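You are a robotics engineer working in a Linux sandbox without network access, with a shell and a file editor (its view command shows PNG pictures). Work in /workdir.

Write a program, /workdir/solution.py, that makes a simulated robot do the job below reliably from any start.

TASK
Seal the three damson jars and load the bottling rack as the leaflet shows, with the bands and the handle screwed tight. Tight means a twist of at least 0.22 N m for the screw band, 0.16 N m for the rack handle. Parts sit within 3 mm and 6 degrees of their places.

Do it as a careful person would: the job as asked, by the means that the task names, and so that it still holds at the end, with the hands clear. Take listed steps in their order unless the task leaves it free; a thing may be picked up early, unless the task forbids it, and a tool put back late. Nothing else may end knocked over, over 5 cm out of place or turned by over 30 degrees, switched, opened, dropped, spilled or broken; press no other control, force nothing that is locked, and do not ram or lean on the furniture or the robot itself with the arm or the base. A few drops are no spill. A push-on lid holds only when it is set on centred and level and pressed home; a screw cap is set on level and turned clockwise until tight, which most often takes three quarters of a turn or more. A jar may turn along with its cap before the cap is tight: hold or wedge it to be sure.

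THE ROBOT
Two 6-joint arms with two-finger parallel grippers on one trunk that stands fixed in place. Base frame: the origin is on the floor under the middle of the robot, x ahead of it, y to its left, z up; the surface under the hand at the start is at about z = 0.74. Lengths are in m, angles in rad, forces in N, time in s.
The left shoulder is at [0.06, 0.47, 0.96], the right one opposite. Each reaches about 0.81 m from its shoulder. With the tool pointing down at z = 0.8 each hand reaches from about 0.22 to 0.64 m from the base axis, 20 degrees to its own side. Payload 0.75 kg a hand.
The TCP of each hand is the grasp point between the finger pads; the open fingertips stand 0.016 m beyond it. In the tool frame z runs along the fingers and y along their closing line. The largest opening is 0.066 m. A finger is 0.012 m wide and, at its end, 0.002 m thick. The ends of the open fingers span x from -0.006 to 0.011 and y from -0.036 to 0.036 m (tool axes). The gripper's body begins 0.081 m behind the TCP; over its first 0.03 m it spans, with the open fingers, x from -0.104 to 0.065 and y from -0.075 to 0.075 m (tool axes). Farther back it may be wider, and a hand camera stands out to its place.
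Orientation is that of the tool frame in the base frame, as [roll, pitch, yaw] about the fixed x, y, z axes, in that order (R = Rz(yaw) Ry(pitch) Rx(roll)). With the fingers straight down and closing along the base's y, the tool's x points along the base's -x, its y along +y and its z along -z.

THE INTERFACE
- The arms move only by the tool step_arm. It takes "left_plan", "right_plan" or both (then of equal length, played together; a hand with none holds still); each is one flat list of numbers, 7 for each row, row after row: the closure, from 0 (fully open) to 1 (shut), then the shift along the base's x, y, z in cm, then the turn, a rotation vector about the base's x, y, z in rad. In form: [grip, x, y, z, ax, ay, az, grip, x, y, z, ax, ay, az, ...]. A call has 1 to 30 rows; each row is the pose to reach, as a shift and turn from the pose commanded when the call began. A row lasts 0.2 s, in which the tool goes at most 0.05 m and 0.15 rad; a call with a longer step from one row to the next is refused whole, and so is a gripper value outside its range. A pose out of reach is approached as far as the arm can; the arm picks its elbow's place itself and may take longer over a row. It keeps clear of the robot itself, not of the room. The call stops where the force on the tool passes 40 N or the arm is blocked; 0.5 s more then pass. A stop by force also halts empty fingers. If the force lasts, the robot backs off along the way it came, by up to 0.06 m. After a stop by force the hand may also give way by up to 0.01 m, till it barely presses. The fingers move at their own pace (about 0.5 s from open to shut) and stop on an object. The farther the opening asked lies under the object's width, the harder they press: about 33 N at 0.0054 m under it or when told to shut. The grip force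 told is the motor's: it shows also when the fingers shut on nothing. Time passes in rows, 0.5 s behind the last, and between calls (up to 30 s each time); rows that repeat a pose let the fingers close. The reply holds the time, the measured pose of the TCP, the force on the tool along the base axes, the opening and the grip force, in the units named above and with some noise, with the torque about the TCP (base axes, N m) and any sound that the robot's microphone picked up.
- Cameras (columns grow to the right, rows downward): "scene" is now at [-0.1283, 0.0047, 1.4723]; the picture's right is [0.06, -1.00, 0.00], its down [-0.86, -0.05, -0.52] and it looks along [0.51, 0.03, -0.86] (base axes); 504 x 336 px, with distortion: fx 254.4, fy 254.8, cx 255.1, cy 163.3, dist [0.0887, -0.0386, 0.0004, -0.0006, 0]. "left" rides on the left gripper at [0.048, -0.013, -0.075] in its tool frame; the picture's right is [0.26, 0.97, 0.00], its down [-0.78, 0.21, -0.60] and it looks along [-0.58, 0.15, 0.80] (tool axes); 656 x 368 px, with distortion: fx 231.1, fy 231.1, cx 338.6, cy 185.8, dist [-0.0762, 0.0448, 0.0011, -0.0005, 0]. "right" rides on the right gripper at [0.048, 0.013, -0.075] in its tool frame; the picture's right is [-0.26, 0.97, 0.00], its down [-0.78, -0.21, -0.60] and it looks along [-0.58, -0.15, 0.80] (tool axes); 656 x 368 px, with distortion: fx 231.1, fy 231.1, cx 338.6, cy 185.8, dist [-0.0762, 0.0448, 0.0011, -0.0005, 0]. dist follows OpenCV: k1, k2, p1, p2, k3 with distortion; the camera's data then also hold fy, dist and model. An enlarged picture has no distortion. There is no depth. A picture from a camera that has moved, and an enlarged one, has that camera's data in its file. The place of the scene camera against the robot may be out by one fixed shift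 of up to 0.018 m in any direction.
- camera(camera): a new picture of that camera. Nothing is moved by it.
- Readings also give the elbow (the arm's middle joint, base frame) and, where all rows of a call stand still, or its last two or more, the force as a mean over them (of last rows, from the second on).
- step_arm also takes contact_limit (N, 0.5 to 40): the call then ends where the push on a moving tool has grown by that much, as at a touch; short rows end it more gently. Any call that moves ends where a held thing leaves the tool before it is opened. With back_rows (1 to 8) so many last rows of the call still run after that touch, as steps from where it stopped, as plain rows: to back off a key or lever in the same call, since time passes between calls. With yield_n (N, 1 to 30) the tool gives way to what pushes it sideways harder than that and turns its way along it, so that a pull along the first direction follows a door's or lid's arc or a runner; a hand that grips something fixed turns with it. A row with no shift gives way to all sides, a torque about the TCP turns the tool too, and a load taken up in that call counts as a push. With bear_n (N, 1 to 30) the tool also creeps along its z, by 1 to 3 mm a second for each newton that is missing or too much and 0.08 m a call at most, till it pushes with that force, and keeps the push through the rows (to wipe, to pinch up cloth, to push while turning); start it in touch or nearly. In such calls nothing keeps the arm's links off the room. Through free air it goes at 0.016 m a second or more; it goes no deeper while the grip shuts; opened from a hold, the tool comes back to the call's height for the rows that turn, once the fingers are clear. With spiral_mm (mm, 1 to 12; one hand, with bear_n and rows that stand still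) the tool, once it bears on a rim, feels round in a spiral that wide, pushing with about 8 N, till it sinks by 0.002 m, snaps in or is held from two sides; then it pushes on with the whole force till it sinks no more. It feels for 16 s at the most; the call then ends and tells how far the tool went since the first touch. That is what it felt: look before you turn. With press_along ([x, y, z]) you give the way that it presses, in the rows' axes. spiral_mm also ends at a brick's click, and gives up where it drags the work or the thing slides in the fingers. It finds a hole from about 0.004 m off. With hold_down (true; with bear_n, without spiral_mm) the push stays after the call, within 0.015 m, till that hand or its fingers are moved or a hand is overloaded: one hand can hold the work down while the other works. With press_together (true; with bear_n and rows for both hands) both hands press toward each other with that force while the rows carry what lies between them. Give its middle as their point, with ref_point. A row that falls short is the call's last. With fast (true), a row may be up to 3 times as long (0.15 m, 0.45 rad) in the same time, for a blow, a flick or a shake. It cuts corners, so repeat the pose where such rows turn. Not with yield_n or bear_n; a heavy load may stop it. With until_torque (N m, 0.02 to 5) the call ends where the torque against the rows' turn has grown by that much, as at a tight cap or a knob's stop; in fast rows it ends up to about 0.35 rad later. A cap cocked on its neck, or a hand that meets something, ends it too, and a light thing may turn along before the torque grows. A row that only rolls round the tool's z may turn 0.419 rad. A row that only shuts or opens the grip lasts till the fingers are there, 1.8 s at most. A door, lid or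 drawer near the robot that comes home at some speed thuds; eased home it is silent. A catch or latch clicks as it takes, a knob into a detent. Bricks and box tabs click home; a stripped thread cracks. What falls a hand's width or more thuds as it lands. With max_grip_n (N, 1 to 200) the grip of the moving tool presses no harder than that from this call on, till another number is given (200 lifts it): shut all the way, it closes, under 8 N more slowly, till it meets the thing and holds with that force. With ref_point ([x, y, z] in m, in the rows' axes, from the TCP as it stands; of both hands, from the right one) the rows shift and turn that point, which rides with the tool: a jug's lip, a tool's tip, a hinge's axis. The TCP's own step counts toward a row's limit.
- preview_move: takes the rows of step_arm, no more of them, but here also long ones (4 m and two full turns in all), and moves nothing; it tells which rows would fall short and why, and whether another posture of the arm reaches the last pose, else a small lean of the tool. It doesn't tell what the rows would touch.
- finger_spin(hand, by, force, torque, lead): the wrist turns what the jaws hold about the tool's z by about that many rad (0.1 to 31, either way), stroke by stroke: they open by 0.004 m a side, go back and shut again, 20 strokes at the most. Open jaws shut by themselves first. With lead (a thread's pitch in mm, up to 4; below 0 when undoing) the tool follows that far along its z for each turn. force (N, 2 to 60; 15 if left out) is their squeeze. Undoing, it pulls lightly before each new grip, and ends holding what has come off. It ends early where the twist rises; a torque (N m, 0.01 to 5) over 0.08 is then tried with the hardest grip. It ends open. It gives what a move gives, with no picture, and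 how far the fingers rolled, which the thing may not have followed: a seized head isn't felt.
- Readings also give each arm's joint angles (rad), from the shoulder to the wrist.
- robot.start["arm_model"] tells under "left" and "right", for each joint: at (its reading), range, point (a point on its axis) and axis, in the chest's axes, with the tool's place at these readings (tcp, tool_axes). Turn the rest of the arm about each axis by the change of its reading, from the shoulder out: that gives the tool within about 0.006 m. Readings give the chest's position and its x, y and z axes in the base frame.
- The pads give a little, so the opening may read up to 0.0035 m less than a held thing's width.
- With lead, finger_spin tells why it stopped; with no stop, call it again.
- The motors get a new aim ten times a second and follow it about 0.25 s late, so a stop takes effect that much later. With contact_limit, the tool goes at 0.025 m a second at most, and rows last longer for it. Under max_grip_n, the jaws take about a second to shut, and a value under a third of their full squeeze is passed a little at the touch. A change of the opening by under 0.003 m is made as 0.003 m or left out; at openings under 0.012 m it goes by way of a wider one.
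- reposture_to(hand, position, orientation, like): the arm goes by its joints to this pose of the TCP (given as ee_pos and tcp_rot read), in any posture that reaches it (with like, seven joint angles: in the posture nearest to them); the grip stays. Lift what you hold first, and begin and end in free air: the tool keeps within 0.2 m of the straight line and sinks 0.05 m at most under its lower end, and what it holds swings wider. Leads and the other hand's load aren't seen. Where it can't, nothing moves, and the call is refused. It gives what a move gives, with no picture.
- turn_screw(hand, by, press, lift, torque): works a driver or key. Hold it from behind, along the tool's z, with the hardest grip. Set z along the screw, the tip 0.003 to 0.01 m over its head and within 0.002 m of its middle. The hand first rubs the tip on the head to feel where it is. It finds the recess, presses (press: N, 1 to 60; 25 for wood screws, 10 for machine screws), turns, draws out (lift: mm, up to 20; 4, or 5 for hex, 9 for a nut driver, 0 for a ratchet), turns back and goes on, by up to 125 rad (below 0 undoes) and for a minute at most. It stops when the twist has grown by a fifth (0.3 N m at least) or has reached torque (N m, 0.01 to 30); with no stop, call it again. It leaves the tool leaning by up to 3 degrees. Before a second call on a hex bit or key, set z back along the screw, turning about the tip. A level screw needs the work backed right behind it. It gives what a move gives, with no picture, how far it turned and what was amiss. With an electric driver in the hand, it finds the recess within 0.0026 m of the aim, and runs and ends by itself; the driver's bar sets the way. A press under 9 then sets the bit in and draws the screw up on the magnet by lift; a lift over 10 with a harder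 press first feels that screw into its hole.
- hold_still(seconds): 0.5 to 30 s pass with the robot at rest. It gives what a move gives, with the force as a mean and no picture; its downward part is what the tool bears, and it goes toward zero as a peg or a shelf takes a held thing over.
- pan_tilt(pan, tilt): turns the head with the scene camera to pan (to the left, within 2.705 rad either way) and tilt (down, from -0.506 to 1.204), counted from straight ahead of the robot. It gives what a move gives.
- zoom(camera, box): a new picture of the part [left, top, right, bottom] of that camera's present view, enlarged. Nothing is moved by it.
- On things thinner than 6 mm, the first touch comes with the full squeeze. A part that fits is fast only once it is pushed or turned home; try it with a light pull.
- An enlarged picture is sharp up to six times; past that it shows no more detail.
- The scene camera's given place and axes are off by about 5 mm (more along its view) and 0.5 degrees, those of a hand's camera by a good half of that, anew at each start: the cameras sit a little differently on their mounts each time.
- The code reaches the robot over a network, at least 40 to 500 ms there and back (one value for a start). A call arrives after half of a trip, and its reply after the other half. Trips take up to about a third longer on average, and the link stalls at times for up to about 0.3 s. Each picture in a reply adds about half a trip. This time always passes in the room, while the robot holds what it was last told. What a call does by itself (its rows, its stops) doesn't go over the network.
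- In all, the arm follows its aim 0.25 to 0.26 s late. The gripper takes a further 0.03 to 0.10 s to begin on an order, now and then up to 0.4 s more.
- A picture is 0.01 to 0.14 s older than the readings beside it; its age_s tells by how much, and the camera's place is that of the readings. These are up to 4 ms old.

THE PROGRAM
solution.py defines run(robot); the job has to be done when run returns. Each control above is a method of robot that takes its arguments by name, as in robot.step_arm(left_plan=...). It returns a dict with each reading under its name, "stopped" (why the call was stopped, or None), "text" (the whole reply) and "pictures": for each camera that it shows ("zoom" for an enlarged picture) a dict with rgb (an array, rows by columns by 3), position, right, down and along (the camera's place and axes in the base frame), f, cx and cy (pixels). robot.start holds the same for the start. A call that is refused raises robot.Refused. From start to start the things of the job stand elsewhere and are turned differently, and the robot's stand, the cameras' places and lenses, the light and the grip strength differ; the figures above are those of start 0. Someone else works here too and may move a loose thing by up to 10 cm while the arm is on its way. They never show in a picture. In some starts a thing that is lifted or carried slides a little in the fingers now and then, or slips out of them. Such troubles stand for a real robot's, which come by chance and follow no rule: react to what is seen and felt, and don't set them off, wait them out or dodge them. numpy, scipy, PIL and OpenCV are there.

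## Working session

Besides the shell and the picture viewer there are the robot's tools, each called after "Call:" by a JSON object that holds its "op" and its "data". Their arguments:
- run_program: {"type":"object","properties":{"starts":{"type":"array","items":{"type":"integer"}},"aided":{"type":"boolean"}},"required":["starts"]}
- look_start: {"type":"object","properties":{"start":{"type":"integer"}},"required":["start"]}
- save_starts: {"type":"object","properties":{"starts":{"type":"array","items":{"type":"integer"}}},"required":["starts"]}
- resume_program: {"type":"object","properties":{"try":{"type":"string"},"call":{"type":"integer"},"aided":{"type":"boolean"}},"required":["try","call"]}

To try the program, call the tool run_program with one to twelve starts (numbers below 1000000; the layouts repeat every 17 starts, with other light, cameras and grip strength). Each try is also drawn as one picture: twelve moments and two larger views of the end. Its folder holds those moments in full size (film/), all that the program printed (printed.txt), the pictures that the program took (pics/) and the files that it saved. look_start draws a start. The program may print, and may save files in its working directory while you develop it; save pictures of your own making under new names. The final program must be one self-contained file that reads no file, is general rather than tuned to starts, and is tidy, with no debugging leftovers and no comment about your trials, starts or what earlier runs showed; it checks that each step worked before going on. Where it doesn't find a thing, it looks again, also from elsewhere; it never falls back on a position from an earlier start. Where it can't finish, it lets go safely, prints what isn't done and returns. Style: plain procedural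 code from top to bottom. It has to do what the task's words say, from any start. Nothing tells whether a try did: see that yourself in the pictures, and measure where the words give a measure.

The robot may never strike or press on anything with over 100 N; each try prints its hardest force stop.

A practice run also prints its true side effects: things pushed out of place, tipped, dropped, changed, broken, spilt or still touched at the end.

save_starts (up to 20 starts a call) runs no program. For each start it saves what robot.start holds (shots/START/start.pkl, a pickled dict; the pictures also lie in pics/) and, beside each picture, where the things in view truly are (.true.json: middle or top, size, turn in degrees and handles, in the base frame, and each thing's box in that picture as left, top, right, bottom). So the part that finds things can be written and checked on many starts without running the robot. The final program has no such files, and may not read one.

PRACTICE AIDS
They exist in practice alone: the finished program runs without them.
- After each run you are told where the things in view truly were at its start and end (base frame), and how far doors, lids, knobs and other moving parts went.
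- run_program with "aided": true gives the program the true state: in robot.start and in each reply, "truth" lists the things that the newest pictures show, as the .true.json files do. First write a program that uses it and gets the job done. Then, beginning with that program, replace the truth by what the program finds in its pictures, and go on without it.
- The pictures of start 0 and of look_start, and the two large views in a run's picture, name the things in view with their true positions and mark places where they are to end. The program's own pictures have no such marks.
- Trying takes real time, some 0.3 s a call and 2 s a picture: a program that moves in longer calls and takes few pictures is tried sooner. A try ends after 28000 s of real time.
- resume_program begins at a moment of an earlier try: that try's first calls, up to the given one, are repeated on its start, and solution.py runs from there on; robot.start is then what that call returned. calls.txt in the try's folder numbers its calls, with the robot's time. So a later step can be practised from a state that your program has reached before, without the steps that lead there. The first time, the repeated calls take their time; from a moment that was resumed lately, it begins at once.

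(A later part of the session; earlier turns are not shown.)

```bash
cd /workdir && cat src/j_steps.py src/k_main.py
```

```text
# ---------------------------------------------------------------- putting parts in their places

# How far (m) a part may be off its seat's middle and still go in.
PLAY = {"jar": 0.002, "lid": 0.001, "band": 0.0012, "handle": 0.0006, "thermometer": 0.0015}
# Where it is tried, one after the other, in units of that play.
TRIES = [np.zeros(3)] * 2 + [r * heading(a) for r, n in ((1.1, 4), (2.0, 8)) for a in np.arange(n) * 2 * np.pi / n]


def foot_of(place):
    """Points round a place in the rack, whose picture shows enough of the rack to locate it."""
    p, R = WORLD["rack"]["pose"]
    return p + R @ PLACES[place] + lattice([-40, 40], [-40, 40], [0, 26])


def see_seat(view, kind, place):
    """Locate the rack and then, more exactly, the part that one of this kind goes on; tells whether it is found."""
    base, by_rack = base_of(kind, place), see_rack(view)
    if base is WORLD["rack"]:
        return by_rack
    if by_rack:
        return refit(view, base, 0.003, [0.0015, 0.0015, 0.0006] + [0.004] * 3, 0.0007) or kind in FLAT
    return refit(view, base, 0.008, [0.004, 0.004, 0.001] + [0.004] * 3, 0.0007)


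def look_over(hand, place, tool, rises, close=False):
    """Hold the part over its seat, by one of the rises, and see both; gives the tool pose that seats it."""
    part = ARM[hand]["held"]
    kind, base = part["kind"], base_of(part["kind"], place)
    rim = seat_of(kind, place)[0] + DEPTH[kind] * UP
    look_from(hand, tool, rises, base, rim, 0.018 if close else 0.05)
    view = check_grip(hand, np.vstack([foot_of(place), rim + lattice([-35, 35], [-35, 35], 0)]))
    if not see_seat(view, kind, place):
        raise RuntimeError(f"the {base['kind']} is not where it was")
    if close:
        rim = seat_of(kind, place)[0] + DEPTH[kind] * UP
        ends = np.array([rim, part["pose"][0]])[:, None] + lattice([-18, 18], [-18, 18], [-14, 10])
        view = hand_view(hand, ends.reshape(-1, 3))
        refit(view, base, 0.0, [0.001, 0.001, 0.0002, 0.0005, 0.0005, 0.002], 0.0005)
        see_foot(view)
    tool = tool_for(hand, seat_of(kind, place), tool, [part] + stack(place))
    if tool is None:
        raise RuntimeError(f"the {kind} cannot be put in as it lies in the fingers")
    return tool


def lower(hand, tool, seat):
    """Lower the held part into its seat; tells whether it has got down.

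    It passes the rim by the shoulder alone, whose scatter does not take it off its way.
    """
    arm, kind = ARM[hand], ARM[hand]["held"]["kind"]
    foot, rim, slack = arm["held"]["grip"][0], DEPTH[kind], [PLAY[kind] / 3, PLAY[kind] / 3, 0.002, 0.02]
    travel(hand, reachable(hand, shifted(tool, (rim + 0.009) * UP)))
    way = jacobian(hand, arm["q"], foot)[:3, 1]
    settle(hand, shifted(tool, rim * UP + 0.005 * way / way[2]), foot, slack, 24, way / way[2])
    over, stalls = height_over(hand, seat) - rim, 0
    while over > -0.002 and stalls < 2:
        depth = min(over + 0.004, 0.0045 if stalls else 0.009)
        drive(hand, [arm["q"] - np.eye(6)[1] * share * depth / way[2] for share in (0.4, 0.7, 1)], free=False)
        before, over = over, height_over(hand, seat) - rim
        stalls += before - over < 0.7 * depth
    if over > -0.002:
        return False
    glide(hand, shifted(tool, -0.002 * UP), 0.004, free=False)
    return height_over(hand, seat) < (0.012 if kind == "jar" else 0.003)


def in_place(part, place):
    kind = part["kind"]
    off = part["pose"][0] - seat_of(kind, place)[0]
    return norm(off[:2]) < (0.007 if kind == "jar" else 0.0045) and off[2] < 0.0035 and angle(part["pose"][1][:, 2], UP) < 0.1


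def hold_over_lip(hand, tool, place):
    """A ring is let go just over its jar's lip, since the finger inside it cannot follow it down."""
    lip = base_of("ring", place)["pose"][0][2] + HEIGHT["jar"]
    tool = shifted(tool, (lip + 0.0007 - TABLE - headroom(carried(tool, tool_spheres(hand)))) * UP)
    glide(hand, shifted(tool, 0.006 * UP))
    settle(hand, tool, ARM[hand]["held"]["grip"][0], [0.0003, 0.0003, 0.0015, 0.02], 12)


def sits(hand, part, place):
    """Look whether a part that was let go sits level and centred in its place."""
    kind = part["kind"]
    part["pose"] = seat = seat_of(kind, place)
    top = seat[0] + HEIGHT[kind] * UP
    if in_sight(hand, ARM[hand]["q"], kind, seat, top) < 0.75:
        look_from(hand, tool_pose(hand), (0.0, 0.025), part, top)
    view = hand_view(hand, np.vstack([surroundings(kind, seat, 0.015), foot_of(place)]))
    see_rack(view)
    part["pose"], sway = seat_of(kind, place), 0.005 if kind == "jar" else 0.08
    if not refit(view, part, 0.003 if kind == "jar" else 0.007, [0.003] * 3 + [sway] * 3, 0.001, 0.3 * (kind in FLAT)):
        raise RuntimeError(f"the {kind} is not seen in its place")
    return in_place(part, place)


def centre_ring(ring, place):
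    """Push a ring that hangs on its jar's lip to the middle, between the jaws, so that it drops; gives the hand."""
    jar, off = base_of("ring", place), unit((ring["pose"][0] - seat_of("ring", place)[0]) * [1, 1, 0])
    choices, spheres = [], hand_spheres(MAX_OPENING)
    for hand, grip, spin in itertools.product(SIDE, grips("jar"), spins(jar["pose"])):
        grip = dict(grip, pose=shifted(grip["pose"], -0.009 * grip["pose"][1][:, 2]))
        tool = tool_at(jar["pose"], grip, spin)
        cost = stance_cost(hand, tool, spheres, [ring] + stack(place)) + abs(grip["lean"]) - 8 * abs(tool[1][:, 1] @ off)
        choices.append((cost, hand, grip, tool))
    cost, hand, grip, tool = min(choices, key=lambda choice: choice[0])
    if cost == np.inf:
        raise RuntimeError("the ring cannot be centred")
    park(OTHER[hand])
    set_jaws(hand, MAX_OPENING)
    travel(hand, reachable(hand, shifted(tool, 0.035 * way_out(tool))))
    before = jar["pose"][0]
    see_rack(hand_view(hand, foot_of(place)))
    if close_in(hand, shifted(tool, jar["pose"][0] - before), grip["pad"]) < 5:
        set_jaws(hand, 0.05, 10)
    let_go(hand, MAX_OPENING)
    return hand


def accept(hand, part, place):
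    """Note a part as done if it sits in its place, or can be made to."""
    for attempt in range(5 if part["kind"] == "ring" else 1):
        if sits(centre_ring(part, place) if attempt else hand, part, place):
            part.update(place=place, done=True)
            return True
    return False


def put_in(hand, place):
    """Put the held part in its place, let go and check it."""
    part = ARM[hand]["held"]
    kind = part["kind"]
    tool = stance(hand, seat_of(kind, place), part["hold"], [part] + stack(place), DEPTH[kind] + 0.015)
    if BASE[kind] == "rack":
        tool = look_over(hand, place, tool, np.array([0.11, 0.13]) - SEAT[kind])
    for offset in TRIES:
        rises = DEPTH[kind] + np.array([0.01, 0.02] if kind in LONG else [0.018, 0.035, 0.055])
        tool = look_over(hand, place, tool, rises, kind in LONG)
        if kind == "ring":
            hold_over_lip(hand, tool, place)
            break
        if lower(hand, shifted(tool, PLAY[kind] * offset), seat_of(kind, place)):
            if kind == "jar" or check_grip(hand, needed=False) and in_place(part, place):
                break
        glide(hand, shifted(tool, (DEPTH[kind] + 0.008) * UP), 0.004, free=False)
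    else:
        raise RuntimeError(f"the {kind} does not go into its place")
    let_go(hand, part["hold"]["opening"])
    if not accept(hand, part, place):
        raise RuntimeError(f"the {kind} does not sit right")


def shows(view, kind, place):
    """Whether the head's view has this kind's colour, if it has one, in a place; a lid shows by hiding its ring."""
    if kind == "lid":
        return not shows(view, "ring", place)
    others = [other for other in others_than(*stack(place)) if other[0] == kind]
    inside = silhouette(view, [(kind, seat_of(kind, place))]) & ~view["mask"] & ~silhouette(view, others)
    return kind not in colours(view) or colours(view)[kind][inside].sum() > 0.12 * inside.sum()


def adopt(view, kind):
    """Have a close look at the places that are thought to be empty, but may hold a missing part of this kind."""
    for place in open_places(kind):
        if missing(kind) and shows(view, kind, place):
            part = {"kind": kind, "pose": seat_of(kind, place)}
            WORLD["parts"].append(part)
            top = part["pose"][0] + HEIGHT[kind] * UP
            choices = [(hand, q) for hand in SIDE for q in viewpoints(hand, top, 0.17, 0.115)]
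            hand, q = min(choices, key=lambda choice: posture_cost(choice[1]))
            park(OTHER[hand])
            travel(hand, q)
            try:
                accept(hand, part, place)
            except RuntimeError:
                forget(part)
                back_off()


# ---------------------------------------------------------------- screwing tight

# The twist (N m) to stop at, which leaves a margin over the one asked for, and the grip (N) for running down the thread.
TIGHT = {"band": 0.42, "handle": 0.3}
RUNNING_GRIP = {"band": 200, "handle": 14}
BAND_THREAD = 10.8  # rad: more than a band turns before it meets the lid
WRENCH_STEP = {"band": 0.04, "handle": 0.02}


def press(force):
    return np.r_[-force * UP, 0, 0, 0]


def twist(reply, hand, axis):
    """The torque that the part puts up against a clockwise turn."""
    return float(np.dot(reply[hand + "_wrist_torque"], axis))


def strokes(part):
    """For each hand and grip that can turn a seated part, the tool poses of its longest stroke; the best first."""
    skip, pose = stack(part["place"]), (part["pose"][0], EYE)
    found = [(hand, grip, best_stroke(hand, pose, grip, skip)) for hand in SIDE for grip in grips(part["kind"])
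             if 0 <= grip["lean"] < 0.8 and grip["cost"] < 1]
    found = [stroke for stroke in found if len(stroke[2]) >= 4]
    if not found:
        raise RuntimeError(f"the {part['kind']} cannot be turned")
    return sorted(found, key=lambda stroke: -len(stroke[2]) * (1 - stroke[1]["lean"]))


def run_down(part, most):
    """Turn a part on by one stroke, of most rad at the most; gives how far, and whether the twist has risen."""
    hand, grip, tools = strokes(part)[0]
    tool = grasp(hand, part, grip, tools[0], RUNNING_GRIP[part["kind"]])
    centre, turned, risen = part["pose"][0], 0.0, False
    for steps in np.array_split(np.arange(1, len(tools)), (len(tools) + 2) // 4):
        level = shifted(tool, (tool_pose(hand)[0] - tool[0]) * UP)
        path = [joints_for(hand, moved(level, centre, np.r_[0, 0, 0, -step * STROKE_STEP * UP])) for step in steps]
        if turned > most or risen or any(q is None for q in path):
            break
        risen = twist(drive(hand, path, press(4), free=False), hand, UP) > 0.12 + 0.3 * grip["lean"]
        turned = steps[-1] * STROKE_STEP
    let_go(hand, grip["opening"])
    return turned, risen


def wrenched(part, tool, side, step, wedged=True):
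    """The tool's pose and the part's axis after so many steps of tightening.

    A jar would turn along with its band, so it is tilted towards one of the jaws (side) till it wedges in its cup.
    """
    pivot = np.r_[part["pose"][0][:2], TABLE + 0.015]
    tilt = np.radians(min(10.5 + 0.3 * step, 15)) if wedged and part["kind"] == "band" else 0.0
    hinge = side * unit(cross(UP, rz(-0.3) @ tool[1][:, 1]))
    pose = moved(tool, pivot, np.r_[0, 0, 0, -step * WRENCH_STEP[part["kind"]] * UP])
    return moved(pose, pivot, np.r_[0.03 * np.sin(min(tilt, 0.12)) * UP, tilt * hinge]), turn(tilt * hinge) @ UP


def wrench_stance(part):
    """The hand, grip, tool pose and side with most room for tightening; a jar is best tilted towards the rack's middle."""
    inward, skip, choices = (WORLD["rack"]["pose"][0] - part["pose"][0]) * [1, 1, 0], stack(part["place"]), []
    for hand, grip, tools in strokes(part)[:4]:
        spheres = hand_spheres(grip["width"])
        for tool, side in itertools.product(tools[1:-1], (1, -1)):
            costs = [stance_cost(hand, wrenched(part, tool, side, step)[0], spheres, skip, rise=0.005) for step in (0, 8, 16, 24)]
            toward = side * rz(-0.3) @ tool[1][:, 1] @ inward / norm(CUPS[0])
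            cost = np.minimum(costs, [np.inf, 24, 12, 6]).mean()
            choices.append((cost + 2 * grip["lean"] - toward, hand, grip, tool, side))
    cost, *best = min(choices, key=lambda choice: choice[0])
    if cost == np.inf:
        raise RuntimeError(f"the {part['kind']} cannot be tightened")
    return best


def tighten(part):
    """Turn a part on in small steps till its twist is reached; gives the hand if it was, or else None."""
    hand, grip, tool, side = wrench_stance(part)
    tool, tight, reached = grasp(hand, part, grip, tool, 200), False, 0
    for step in range(36):
        pose, axis = wrenched(part, tool, side, step)
        q = joints_for(hand, pose)
        if tight or q is None or gap(arm_spheres(hand, q, tool_spheres(hand)), stack(part["place"])) < 0:
            break
        reply, reached = glide(hand, pose, 0.004, push=press(8), free=False), step
        tight = step > 0 and twist(reply, hand, axis) > TIGHT[part["kind"]]
    q = joints_for(hand, wrenched(part, tool, side, max(0, reached - 1), False)[0])
    glide(hand, tool if q is None else tool_pose(hand, q), 0.004, free=False)
    let_go(hand, grip["opening"])
    return hand if tight else None


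def screw(part):
    """Screw a band or the handle down and tight, and see that it is level and has gone down its thread."""
    kind, place = part["kind"], part["place"]
    left = BAND_THREAD if kind == "band" else 40.0
    for _ in range(16):
        turned, risen = run_down(part, left)
        left -= turned
        if risen or left < 0.2:
            hand, left = tighten(part), max(left, 2.5)
            if hand and not sits(hand, part, place):
                raise RuntimeError(f"the {kind} sits askew")
            if hand and (kind == "handle" or part["pose"][0][2] < seat_of(kind, place)[0][2] - 0.002):
                part["tight"] = True
                return
    raise RuntimeError(f"the {kind} does not get tight")


# ---------------------------------------------------------------- the job

MOST_FAILURES = 10
TROUBLE = (RuntimeError, ValueError)


def empty_hands():
    for hand, arm in ARM.items():
        if arm["held"]:
            part = arm["held"]
            put_down(hand, min(resting_poses(part), key=lambda pose: best_stance(hand, pose, part["hold"], [part])[0]))


def slack(kind):
    """The parts of this kind that are in their places but still have to be screwed tight."""
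    return [part for part in WORLD["parts"] if part["kind"] == kind in TIGHT and part.get("done") and not part.get("tight")]


def make_move(kind):
    """Bring a part of this kind, or one that is in its way, one move further."""
    part, (hand, number), goal = next_move(kind)
    WORLD["mishaps"].append((part["kind"], hand, number))
    take(hand, part, grips(part["kind"])[number])
    (put_in if isinstance(goal, int) else put_down)(hand, goal)
    WORLD["mishaps"].pop()


def take_stock(kind, wary):
    """Empty the hands and see where everything is, parts of this kind in the rack included."""
    back_off()
    empty_hands()
    if "head error" not in WORLD:
        get_bearings()
    for part in slack(kind):
        forget(part)
    adopt(survey(wary), kind)
    search_table(wary)


def load(kind):
    """Put all parts of a kind in their places; after a failure, look at everything anew and go on."""
    failures, in_doubt = 0, missing(kind)
    for _ in range(50):
        if not slack(kind) and not open_places(kind):
            return
        try:
            if in_doubt:
                take_stock(kind, "table" in WORLD)
                in_doubt = False
            elif slack(kind):
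                screw(slack(kind)[0])
            else:
                make_move(kind)
        except TROUBLE as trouble:
            failures, in_doubt = failures + 1, True
            if failures > MOST_FAILURES:
                raise
            print(f"Trying again: {trouble}.")
    raise RuntimeError(f"the {kind} does not get to its place")


def finish_safely():
    """Put down what is still held and take the hands out of the way."""
    for _ in range(4):
        try:
            back_off()
            empty_hands()
            for hand in SIDE:
                park(hand)
            return
        except TROUBLE as trouble:
            print(f"While clearing up: {trouble}.")


def run(robot):
    to_do = list(STEPS)
    try:
        start_arms(robot)
        order("pan_tilt", pan=0.08, tilt=0.9)
        while to_do:
            load(to_do[0])
            to_do.pop(0)
    except TROUBLE as trouble:
        print(f"Giving up: {trouble}. Not done: {', '.join(to_do)}.")
    finish_safely()
```

```bash
cd /workdir && cat src/g_find.py
```

```text
# ---------------------------------------------------------------- finding things on the table

COUNT = {"jar": 3, "handle": 1, "band": 3, "lid": 3, "ring": 3, "thermometer": 1}
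# What gives a part away: how high up its axis that lies (mm), its radius (mm), the least share of that disc that shows
# it, and how far (mm) the part may then be from there.
CLUE = {"rack": (20, 70, 0.05, 50), "jar": (46, 28, 0.2, 32), "handle": (115, 17, 0.4, 14), "band": (11, 28, 0.1, 24),
        "lid": (5, 24, 0.15, 22), "ring": (1, 26, 0.05, 24), "thermometer": (70, 30, 0.04, 38)}
# The tilts (degrees) in which those may lie that do not simply stand.
TILTS = {"ring": (0, 15, 30, 45, 60, 75), "handle": (0, 70, 80, 90, 100, 110),
         "thermometer": (0, 55, 67, 78, 92, 106, 125, 145, 163, 180)}


def mask_robot(view):
    """Mask what the robot's deck and arms cover."""
    rows, cols = view["mask"].shape
    u, v = np.meshgrid((np.arange(cols) - view["cx"]) / view["fx"], (np.arange(rows) - view["cy"]) / view["fy"])
    eye, R = view["pose"]
    ahead, down = R[0, 0] * u + R[0, 1] * v + R[0, 2], -(R[2, 0] * u + R[2, 1] * v + R[2, 2])
    edge = DECK[0][0] + DECK[1] + 0.004
    for z in (edge[2], TABLE):
        view["mask"] |= (eye[0] - edge[0]) * down + (eye[2] - z) * ahead < 0
    mask = np.uint8(view["mask"])
    for hand in () if "tool" in view else SIDE:
        for *centre, radius in arm_spheres(hand, ARM[hand]["q"], tool_spheres(hand)):
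            pixel = np.clip(project(view, centre), -9e3, 9e3).astype(int).tolist()
            cv2.circle(mask, pixel, int((1.2 * radius + 0.015) / pixel_size(view, np.array(centre))), 1, -1)
    view["mask"] = mask > 0


def colours(view):
    """For each thing that has a colour of its own, where the view shows it; the table's colour is the measure."""
    if "colours" not in view:
        pixels = project(view, table_grid(0.01))
        bare = in_view(dict(view, mask=view["mask"] | silhouette(view, others_than(), 0.003)), pixels)
        table = np.median(sample(view["log"], pixels)[bare if bare.sum() > 10 else in_view(view, pixels)], axis=0)
        r, g, b = np.moveaxis(view["log"] - table, 2, 0)
        red, yellow, dark = r - g, g - b, r + g + b < -2.4
        view["colours"] = {"ring": (red > 0.45) & (yellow > 0.15), "band": (red < 0.35) & (yellow > 0.52),
                           "lid": (red < -0.12) & (red - 0.6 * yellow < -0.14) & ~dark,
                           "jar": dark & (red - yellow > 0.08) & (yellow < 0.1),
                           "handle": dark & (red - yellow < 0.08) & (yellow < 0.1),
                           "wood": (red > 0.1) & (red < 0.4) & (yellow > 0.16) & (yellow < 0.5)}
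    return view["colours"]


def silhouette(view, parts, grow=0.0):
    """The pixels that the parts (kind and pose) cover, with a margin in m."""
    mask = np.zeros(view["mask"].shape, np.uint8)
    circle = np.array([heading(a) for a in np.arange(16) * np.pi / 8])
    for kind, (p, R) in parts:
        for x, y, r_in, r_out, z0, z1, _ in SHAPE[kind]:
            rims = p + np.vstack([[x, y, z] + (r_out + grow) * circle for z in (z0 - grow, z1 + grow)]) @ R.T
            if ((rims - view["pose"][0]) @ view["pose"][1][:, 2]).min() > 0.02:
                cv2.fillConvexPoly(mask, cv2.convexHull(np.clip(project(view, rims), -9e3, 9e3).astype(np.int32)), 1)
    return mask > 0


def known(*kinds):
    return [(part["kind"], part["pose"]) for part in WORLD["parts"] if part["kind"] in kinds and not part.get("hand")]


def lattice(x, y, z):
    return np.stack(np.meshgrid(x, y, z), -1).reshape(-1, 3) / 1e3


def scan(view, evidence, on, off, yaws, ahead=0.0):
    """The place and turn on the table where a thing's points `on` see most evidence and `off` least, and how well."""
    points, weights = np.vstack([on, off]), np.r_[np.full(len(on), 1 / len(on)), np.full(len(off), -1 / len(off))]
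    places = table_grid(0.01).reshape(-1, 3) + [ahead, 0, 0]
    for blur in (6, 2):
        image, tried = cv2.GaussianBlur(np.float32(evidence & ~view["mask"]), (0, 0), blur), []
        for yaw in yaws:
            scores = sample(image, project(view, places[:, None] + points @ rz(yaw).T)) @ weights
            tried.append((scores.max(), yaw, places[scores.argmax()]))
        score, yaw, place = max(tried, key=lambda trial: trial[0])
        places = place + lattice(np.arange(-14, 15, 2), np.arange(-14, 15, 2), 0)
        yaws = yaw + np.radians(np.arange(-8, 8.1, 1))
    return (place, rz(yaw)), score


def boxes(pose, *spans):
    """Boxes (pose and half size) from their corners in mm in a thing's frame."""
    return [(compose(pose, (np.add(low, high) / 2e3, EYE)), np.subtract(high, low) / 2e3) for low, high in spans]


def mask_leaflet(view):
    """Mask the leaflet, whose drawings look like parts, but not the jars that stand in front of it."""
    for (p, R), half in WORLD["boxes"].get("leaflet", ())[:1]:
        face = p + (half + 0.004) * lattice(-1e3, [-1e3, 1e3], np.linspace(-1e3, 1e3, 9)) @ R.T
        face = face[(face - view["pose"][0]) @ view["pose"][1][:, 2] > 0.02]
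        if len(face):
            hull = cv2.convexHull(np.clip(project(view, face), -9e3, 9e3).astype(np.int32))
            sheet = cv2.fillConvexPoly(np.zeros(view["mask"].shape, np.uint8), hull, 1) > 0
            n = int(0.01 / pixel_size(view, p)) | 1
            dark = np.uint8(colours(view)["jar"] | colours(view)["handle"])
            blobs = cv2.connectedComponents(cv2.morphologyEx(dark, cv2.MORPH_OPEN, np.ones((n, n), np.uint8)))[1]
            standing = np.uint8(np.isin(blobs, blobs[~sheet & (blobs > 0)]))
            view["mask"] |= sheet & (cv2.dilate(standing, np.ones((3 * n, 3 * n), np.uint8)) == 0)


def find_leaflet(view):
    """The leaflet leans back from its lower edge and is known by its printed frames."""
    lean, across = ry(np.radians(28)), np.linspace(-190, 190, 14)
    on = np.vstack([lattice(0, across, [8, 99]), lattice(0, [-206, 0, 206], [25, 50, 75, 125])])
    off = np.vstack([lattice(0, across, -14), lattice(0, [-226, -180, -30, 30, 180, 226], [30, 55])])
    edges = np.linalg.norm(edge_field(view, None, 1.0), axis=2) > 0.2
    pose, score = scan(view, edges, on @ lean.T, off @ lean.T, np.radians(np.arange(-24, 25, 3)), 0.25)
    if score > 0.3:
        WORLD["boxes"]["leaflet"] = boxes((pose[0], pose[1] @ lean), ((-2, -212, 0), (12, 212, 300))) \
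            + boxes(pose, ((60, -212, 0), (200, 212, 110)))


def find_stands(view):
    """The wooden rest of the rings, and the wooden block with its peg and its socket."""
    wood = colours(view)["wood"] | colours(view)["ring"]
    for name, half, top, socket, others in (
            ("ring rest", 125, 10, np.zeros((0, 3)), [((-125, -12, 0), (125, 12, 18))]),
            ("peg block", 80, 20, lattice(50, [-5, 5], [55, 68]), [((39, -11, 0), (61, 11, 70)), ((-50, -5, 0), (-40, 5, 32))])):
        rims = [np.vstack([lattice(np.linspace(-half - out, half + out, 8), [-30 - out, 30 + out], [0, top]),
                           lattice([-half - out, half + out], [-10, 10], [0, top])]) for out in (-3, 4)]
        yaws = np.radians(np.arange(0, 360 if len(socket) else 180, 10))
        pose, score = scan(view, wood, np.vstack([rims[0], socket]), rims[1], yaws)
        if score > 0.25:
            WORLD["boxes"][name] = boxes(pose, ((-half, -30, 0), (half, 30, top)), *others)
            rim = project(view, pose[0] + rims[1] @ pose[1].T).astype(np.int32)
            wood = cv2.fillConvexPoly(np.uint8(wood), cv2.convexHull(rim), 0) > 0


def unexplained(view):
    """The view without the coloured things and the edges of all that is known: what is left is bare metal."""
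    coloured = np.uint8(sum(colours(view)[kind] for kind in ("ring", "band", "lid", "wood")) > 0)
    mask = cv2.erode(coloured, np.ones((5, 5), np.uint8))
    for kind, pose in known("rack", "lid", "ring"):
        for pixel in seen_edges(view, kind, pose, spacing=2.0)[1]:
            cv2.circle(mask, np.clip(pixel, -9e3, 9e3).astype(int).tolist(), 3, 1, -1)
    plain = {key: value for key, value in view.items() if isinstance(key, str)}
    return dict(plain, mask=view["mask"] | (mask > 0) | silhouette(view, known("jar", "handle", "band"), 0.002))


def clues(view, kind):
    """Places that look as if a part of this kind, not known yet, might be there; the best first."""
    along, radius, least, reach = np.array(CLUE[kind]) / [1e3, 1e3, 1, 1e3]
    if kind in colours(view):
        others = known("jar", "band", "handle") if kind == "handle" else known(kind)
        evidence = np.float32(colours(view)[kind] & ~silhouette(view, others, 0.004))
    else:
        evidence = np.linalg.norm(edge_field(view, None, 1.5), axis=2)
    grid = table_grid(0.002, min(along, radius))
    pixels = project(view, grid)
    share = cv2.GaussianBlur(sample(evidence, pixels) * in_view(view, pixels), (0, 0), 0.6 * radius / 0.002)
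    places = []
    while share.max() > least and len(places) < (10 if kind in colours(view) else 24):
        row, col = np.unravel_index(share.argmax(), share.shape)
        cv2.circle(share, (int(col), int(row)), int(max(1.2 * reach, 1.4 * radius) / 0.002), 0, -1)
        places.append(grid[row, col])
    return places


def attitudes(kind):
    """The turns of a part that are worth trying."""
    if kind == "rack":
        return [rz(a) for a in np.radians(np.arange(0, 120, 8))]
    step = np.radians(30 if kind == "ring" else 10)
    return [rz(a) @ ry(tilt) for tilt in np.radians(TILTS.get(kind, (0,)))
            for a in np.linspace(0, 2 * np.pi, max(1, round(2 * np.pi * np.sin(tilt) ** 0.5 / step - 0.2)), endpoint=False)]


def resting(kind, R):
    """The height of a part's foot when it rests on the table, turned by R."""
    return TABLE - min(z * R[2, 2] - r * norm(R[:2, 2]) for _, _, _, r, z0, z1, _ in SHAPE[kind] for z in (z0, z1))


def best_shift(views, kind, pose, shifts, stride, covers):
    """The best match (score, pose) of a part after one of the shifts, which are a stride (m) apart."""
    score = 0
    for view in views:
        pixels = max(1.0, stride / pixel_size(view, middle(kind, pose)))
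        score += match_shifts(view, [(kind, pose)], shifts, float(f"{pixels:.1g}"), covers, 1.3 * max(pixels, 3.0))
    return score.max() / len(views), shifted(pose, shifts[score.argmax()])


def hunt(views, kind, place, reach, lifts, covers):
    """Try a part in all attitudes round a place, this high (mm) over resting; gives the matches, the best first."""
    steps, found = np.linspace(-1e3 * reach, 1e3 * reach, 19), []
    shifts, ray = lattice(steps, steps, lifts), unit(place - views[0]["pose"][0])
    for R in attitudes(kind):
        clue = R[:, 2] * CLUE[kind][0] / 1e3
        foot = place + ray * (resting(kind, R) + clue[2] - place[2]) / ray[2] - clue
        score, pose = best_shift(views, kind, (foot, R), shifts, reach / 9, covers)
        found.append((score * (0.4 + norm(cross(ray, R[:, 2])) if kind == "thermometer" else 1), pose))
    return sorted(found, key=lambda match: -match[0])


def polish(views, kind, pose, reach, sway, covers):
    """Fit a part that may be off by reach (m) and may lean by sway (rad) in any direction."""
    while reach > 0.0012:
        steps, leans = np.linspace(-1e3 * reach, 1e3 * reach, 9), np.linspace(-1e3 * sway, 1e3 * sway, 5)
        poses = [moved(pose, middle(kind, pose), np.r_[0, 0, 0, pose[1] @ lean]) for lean in lattice(leans, leans, 0)]
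        pose = max((best_shift(views, kind, pose, lattice(steps, steps, steps), reach / 4, covers) for pose in poses),
                   key=lambda match: match[0])[1]
        reach, sway = 0.5 * reach, 0.5 * sway
    return align(views, [(kind, pose)], [0.003] * 3 + [0.05] * 3, 0.0, covers)


def quality(views, kind, fit, covers):
    """How convincing a fit is: the share of its edges that are found, less for the wrong colours inside them."""
    shares = []
    for view in views:
        inside = silhouette(view, [(kind, fit["pose"])]) & ~view["mask"]
        if kind in colours(view):
            inside &= ~silhouette(view, covers)
            shares.append(colours(view)[kind][inside].sum() / (inside.sum() + 1) / (0.2 if kind in ("ring", "handle") else 0.4))
        else:
            shares.append(1.25 - 2 * sum(colour[inside].sum() for colour in colours(view).values()) / (inside.sum() + 1))
    axis = fit["pose"][1][:, 2]
    if kind == "ring":
        facing = max(abs(unit(fit["centre"] - view["pose"][0]) @ axis) for view in views)
        shares = np.minimum(shares, min(facing / 0.3, 0.9 + 0.1 * axis[2] ** 8))
    return fit["good"] * min(1.0, np.mean(shares), fit["count"] / 40)


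def candidates(view, kind):
    """Fits of a part to the view wherever it may be, the most convincing first."""
    covers = known("jar", "handle", "band", "thermometer") if kind in FLAT else known("jar")
    searched = unexplained(view) if kind == "thermometer" else view
    matches = [match for place in clues(searched, kind)
               for match in hunt([searched], kind, place, CLUE[kind][3] / 1e3, [0.0], covers)[:3]]
    if kind not in colours(view):
        matches = sorted(matches, key=lambda match: -match[0])[:15]
    height, sway = (0.004, 0.1) if kind in TILTS else (0.012, 0.03) if kind == "rack" else (0.0003, 0.002)
    spread = [0.01, 0.01, height, sway, sway, 0.1]
    fits = [align([view], [(kind, pose)], spread, 0.0, covers, CLUE[kind][3] / 1e4) for _, pose in matches]
    for fit in fits:
        fit["quality"] = quality([view], kind, fit, covers)
    return sorted(fits, key=lambda fit: -fit["quality"])


def inspect(part):
    """Look at a part that may lie in any way from two sides; tells whether it is there."""
    kind, views = part["kind"], []
    target = middle(kind, part["pose"])
    choices = [(hand, q, unit(camera_pose(hand, q)[0] - target)) for hand in SIDE if ARM[hand]["held"] is None
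               for q in viewpoints(hand, target, 0.25, 0.115)]
    for _ in range(2 if choices else 0):
        hand, q, way = min(choices, key=lambda c: posture_cost(c[1]) - 2 * c[2][2] - sum(
            6 * min(0.7, angle(c[2], view["pose"][0] - target)) + (view["hand"] == c[0]) for view in views))
        park(OTHER[hand])
        travel(hand, q)
        views.append(hand_view(hand, target + 1e3 * (HEIGHT[kind] / 2 + 0.04) * lattice([-1, 1], [-1, 1], 0)))
        mask_robot(views[-1])
    if not views:
        return False
    covers = [(other, pose) for other, pose in others_than(part) if other != "ring"]
    clue = part["pose"][0] + part["pose"][1][:, 2] * CLUE[kind][0] / 1e3
    poses = [part["pose"]] + [pose for _, pose in hunt(views, kind, clue, 0.027, np.arange(0, 41, 4), covers)[:4]]
    fits = [polish(views, kind, pose, 0.007, 0.3 if kind in FLAT else 0.12, covers) for pose in poses]
    score, fit = max(((quality(views, kind, fit, covers), fit) for fit in fits), key=lambda pair: pair[0])
    part["pose"] = fit["pose"]
    return score > (0.3 if kind == "jar" else 0.4)


def missing(kind):
    return COUNT[kind] - sum(part["kind"] == kind for part in WORLD["parts"])


def laid_flat(view, pose):
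    """A level ring lies on its rest or else on the table, which settles how far along the line of sight it is."""
    ray = pose[0] - view["pose"][0]
    high, low = (pose[0] + ray * (TABLE + z - pose[0][2]) / ray[2] for z in (0.018, 0.0))
    return high if gap_to_boxes(np.r_[high, 0][None], "ring rest") < 0.012 else low, EYE


def at_open_seat(view, kind, centre):
    """Whether what the view shows at this point may rather be a part that sits in a place thought to be empty."""
    eye = view["pose"][0]
    return any(norm(cross(unit(centre - eye), middle(kind, seat_of(kind, place)) - eye)) < 0.025 for place in open_places(kind))


def gather(view, wary):
    """Add the missing parts that this view shows; when wary, even those that should simply stand are inspected."""
    for kind in [kind for kind in COUNT if missing(kind)]:
        tried = [middle(kind, pose) for _, pose in known(kind)]
        for fit in candidates(view, kind):
            new = all(norm(fit["centre"] - centre) > 1.4 * RADIUS[kind] for centre in tried)
            likely = fit["quality"] > (0.5 if kind in ("ring", "thermometer") else 0.33)
            if missing(kind) and new and likely and not at_open_seat(view, kind, fit["centre"]):
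                part = {"kind": kind, "pose": fit["pose"]}
                WORLD["parts"].append(part)
                tried.append(fit["centre"])
                if kind == "ring" and abs(fit["pose"][1][2, 2]) > 0.995 and not wary:
                    part["pose"] = laid_flat(view, fit["pose"])
                elif (wary or kind in TILTS) and not inspect(part):
                    forget(part)


def sweep():
    """Views from the hands over all of the table, beginning where the robot's deck hides it from the head."""
    for x in (0.27, 0.44, 0.61):
        for hand, y in (("left", 0.5), ("left", 0.22), ("right", -0.08), ("right", -0.38)):
            target = np.array([x, y, TABLE])
            choices = viewpoints(hand, target, 0.32, 0.15, 400)
            if choices:
                park(OTHER[hand])
                travel(hand, min(choices, key=lambda q: norm(turn_of(tool_pose(hand, q)[1] @ DOWN.T) * [1, 0.6, 1.5])))
                view = hand_view(hand, target + lattice([-100, 100], [-150, 150], 0))
                mask_robot(view)
                mask_leaflet(view)
                yield view


def table_view():
    view = scene_view()
    view["pose"] = compose(WORLD.get("head error", (np.zeros(3), EYE)), view["pose"])
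    mask_robot(view)
    WORLD["boxes"].pop("leaflet", None)
    find_leaflet(view)
    mask_leaflet(view)
    return view


def find_rack(view):
    """The rack's pose, from this view or else from the hands."""
    for view in itertools.chain([view], sweep()):
        fits = candidates(view, "rack")
        if fits and fits[0]["quality"] > (0.4 if "rack" in WORLD else 0.5):
            return levelled(fits[0]["pose"])
    raise RuntimeError("the rack is not found")


def get_bearings():
    """Find the rack, and by it learn the errors of both arms and of the head's camera."""
    WORLD["parts"], sightings = [], []
    WORLD["rack"] = rack = {"kind": "rack", "pose": find_rack(table_view()), "done": True}
    WORLD["parts"].append(rack)
    for hand in SIDE:
        calibrate_arm(hand, sightings)
    view = scene_view()
    mask_robot(view)
    fit = align([view], [("rack", rack["pose"])], [0.015] * 3 + [0.009] * 3, 0.04, reach=0.003)
    if fit["good"] < 0.5:
        raise RuntimeError("the head does not see the rack where the hands did")
    WORLD["head error"] = compose(rack["pose"], invert(fit["pose"]))


def gone(view, part):
    """Whether a loose part is plainly no longer where it was."""
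    kind, covers = part["kind"], others_than(part)
    shown = in_view(view, seen_edges(view, kind, part["pose"], covers)[1]).sum()
    fit = align([view], [(kind, part["pose"])], [0.005, 0.005, 0.0003] + [0.01] * 3, 0.008, covers)
    seen = quality([view], kind, fit, covers) > 0.35 and norm(fit["motion"][:3]) < 0.009
    return not seen and shown > 0.6 * len(seen_edges(view, kind, part["pose"])[1])


def survey(wary):
    """See from the head where the rack is, which parts have gone and where the missing ones are; gives that view."""
    view, rack = table_view(), WORLD["rack"]
    move_rack(levelled(rack["pose"]))
    fit = align([view], [("rack", rack["pose"])], [0.005, 0.005, 0.001, 0.002, 0.002, 0.03], 0.015, others_than(rack))
    if fit["good"] < 0.45:
        p, R = find_rack(view)
        move_rack((p, max((R @ rz(k * 2 * np.pi / 3) for k in range(3)), key=lambda R: R[:, 0] @ rack["pose"][1][:, 0])))
    elif norm(fit["motion"][:2]) > 0.003:
        move_rack(levelled(fit["pose"]))
    find_stands(view)
    for part in loose():
        if at_open_seat(view, part["kind"], middle(part["kind"], part["pose"])) or gone(view, part):
            forget(part)
    gather(view, wary)
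    return view


def search_table(wary):
    """Look with the hands for the parts that are still missing, and note how far the table is known to reach."""
    for view in sweep() if any(missing(kind) for kind in COUNT) else ():
        gather(view, wary)
        if not any(missing(kind) for kind in COUNT):
            break
    feet = [middle(*part) for part in others_than()] + [box[0][0] for spans in WORLD["boxes"].values() for box in spans]
    WORLD["table"] = cv2.convexHull(np.float32([*WORLD.get("table", ()), *np.array(feet)[:, :2]])).reshape(-1, 2)
```

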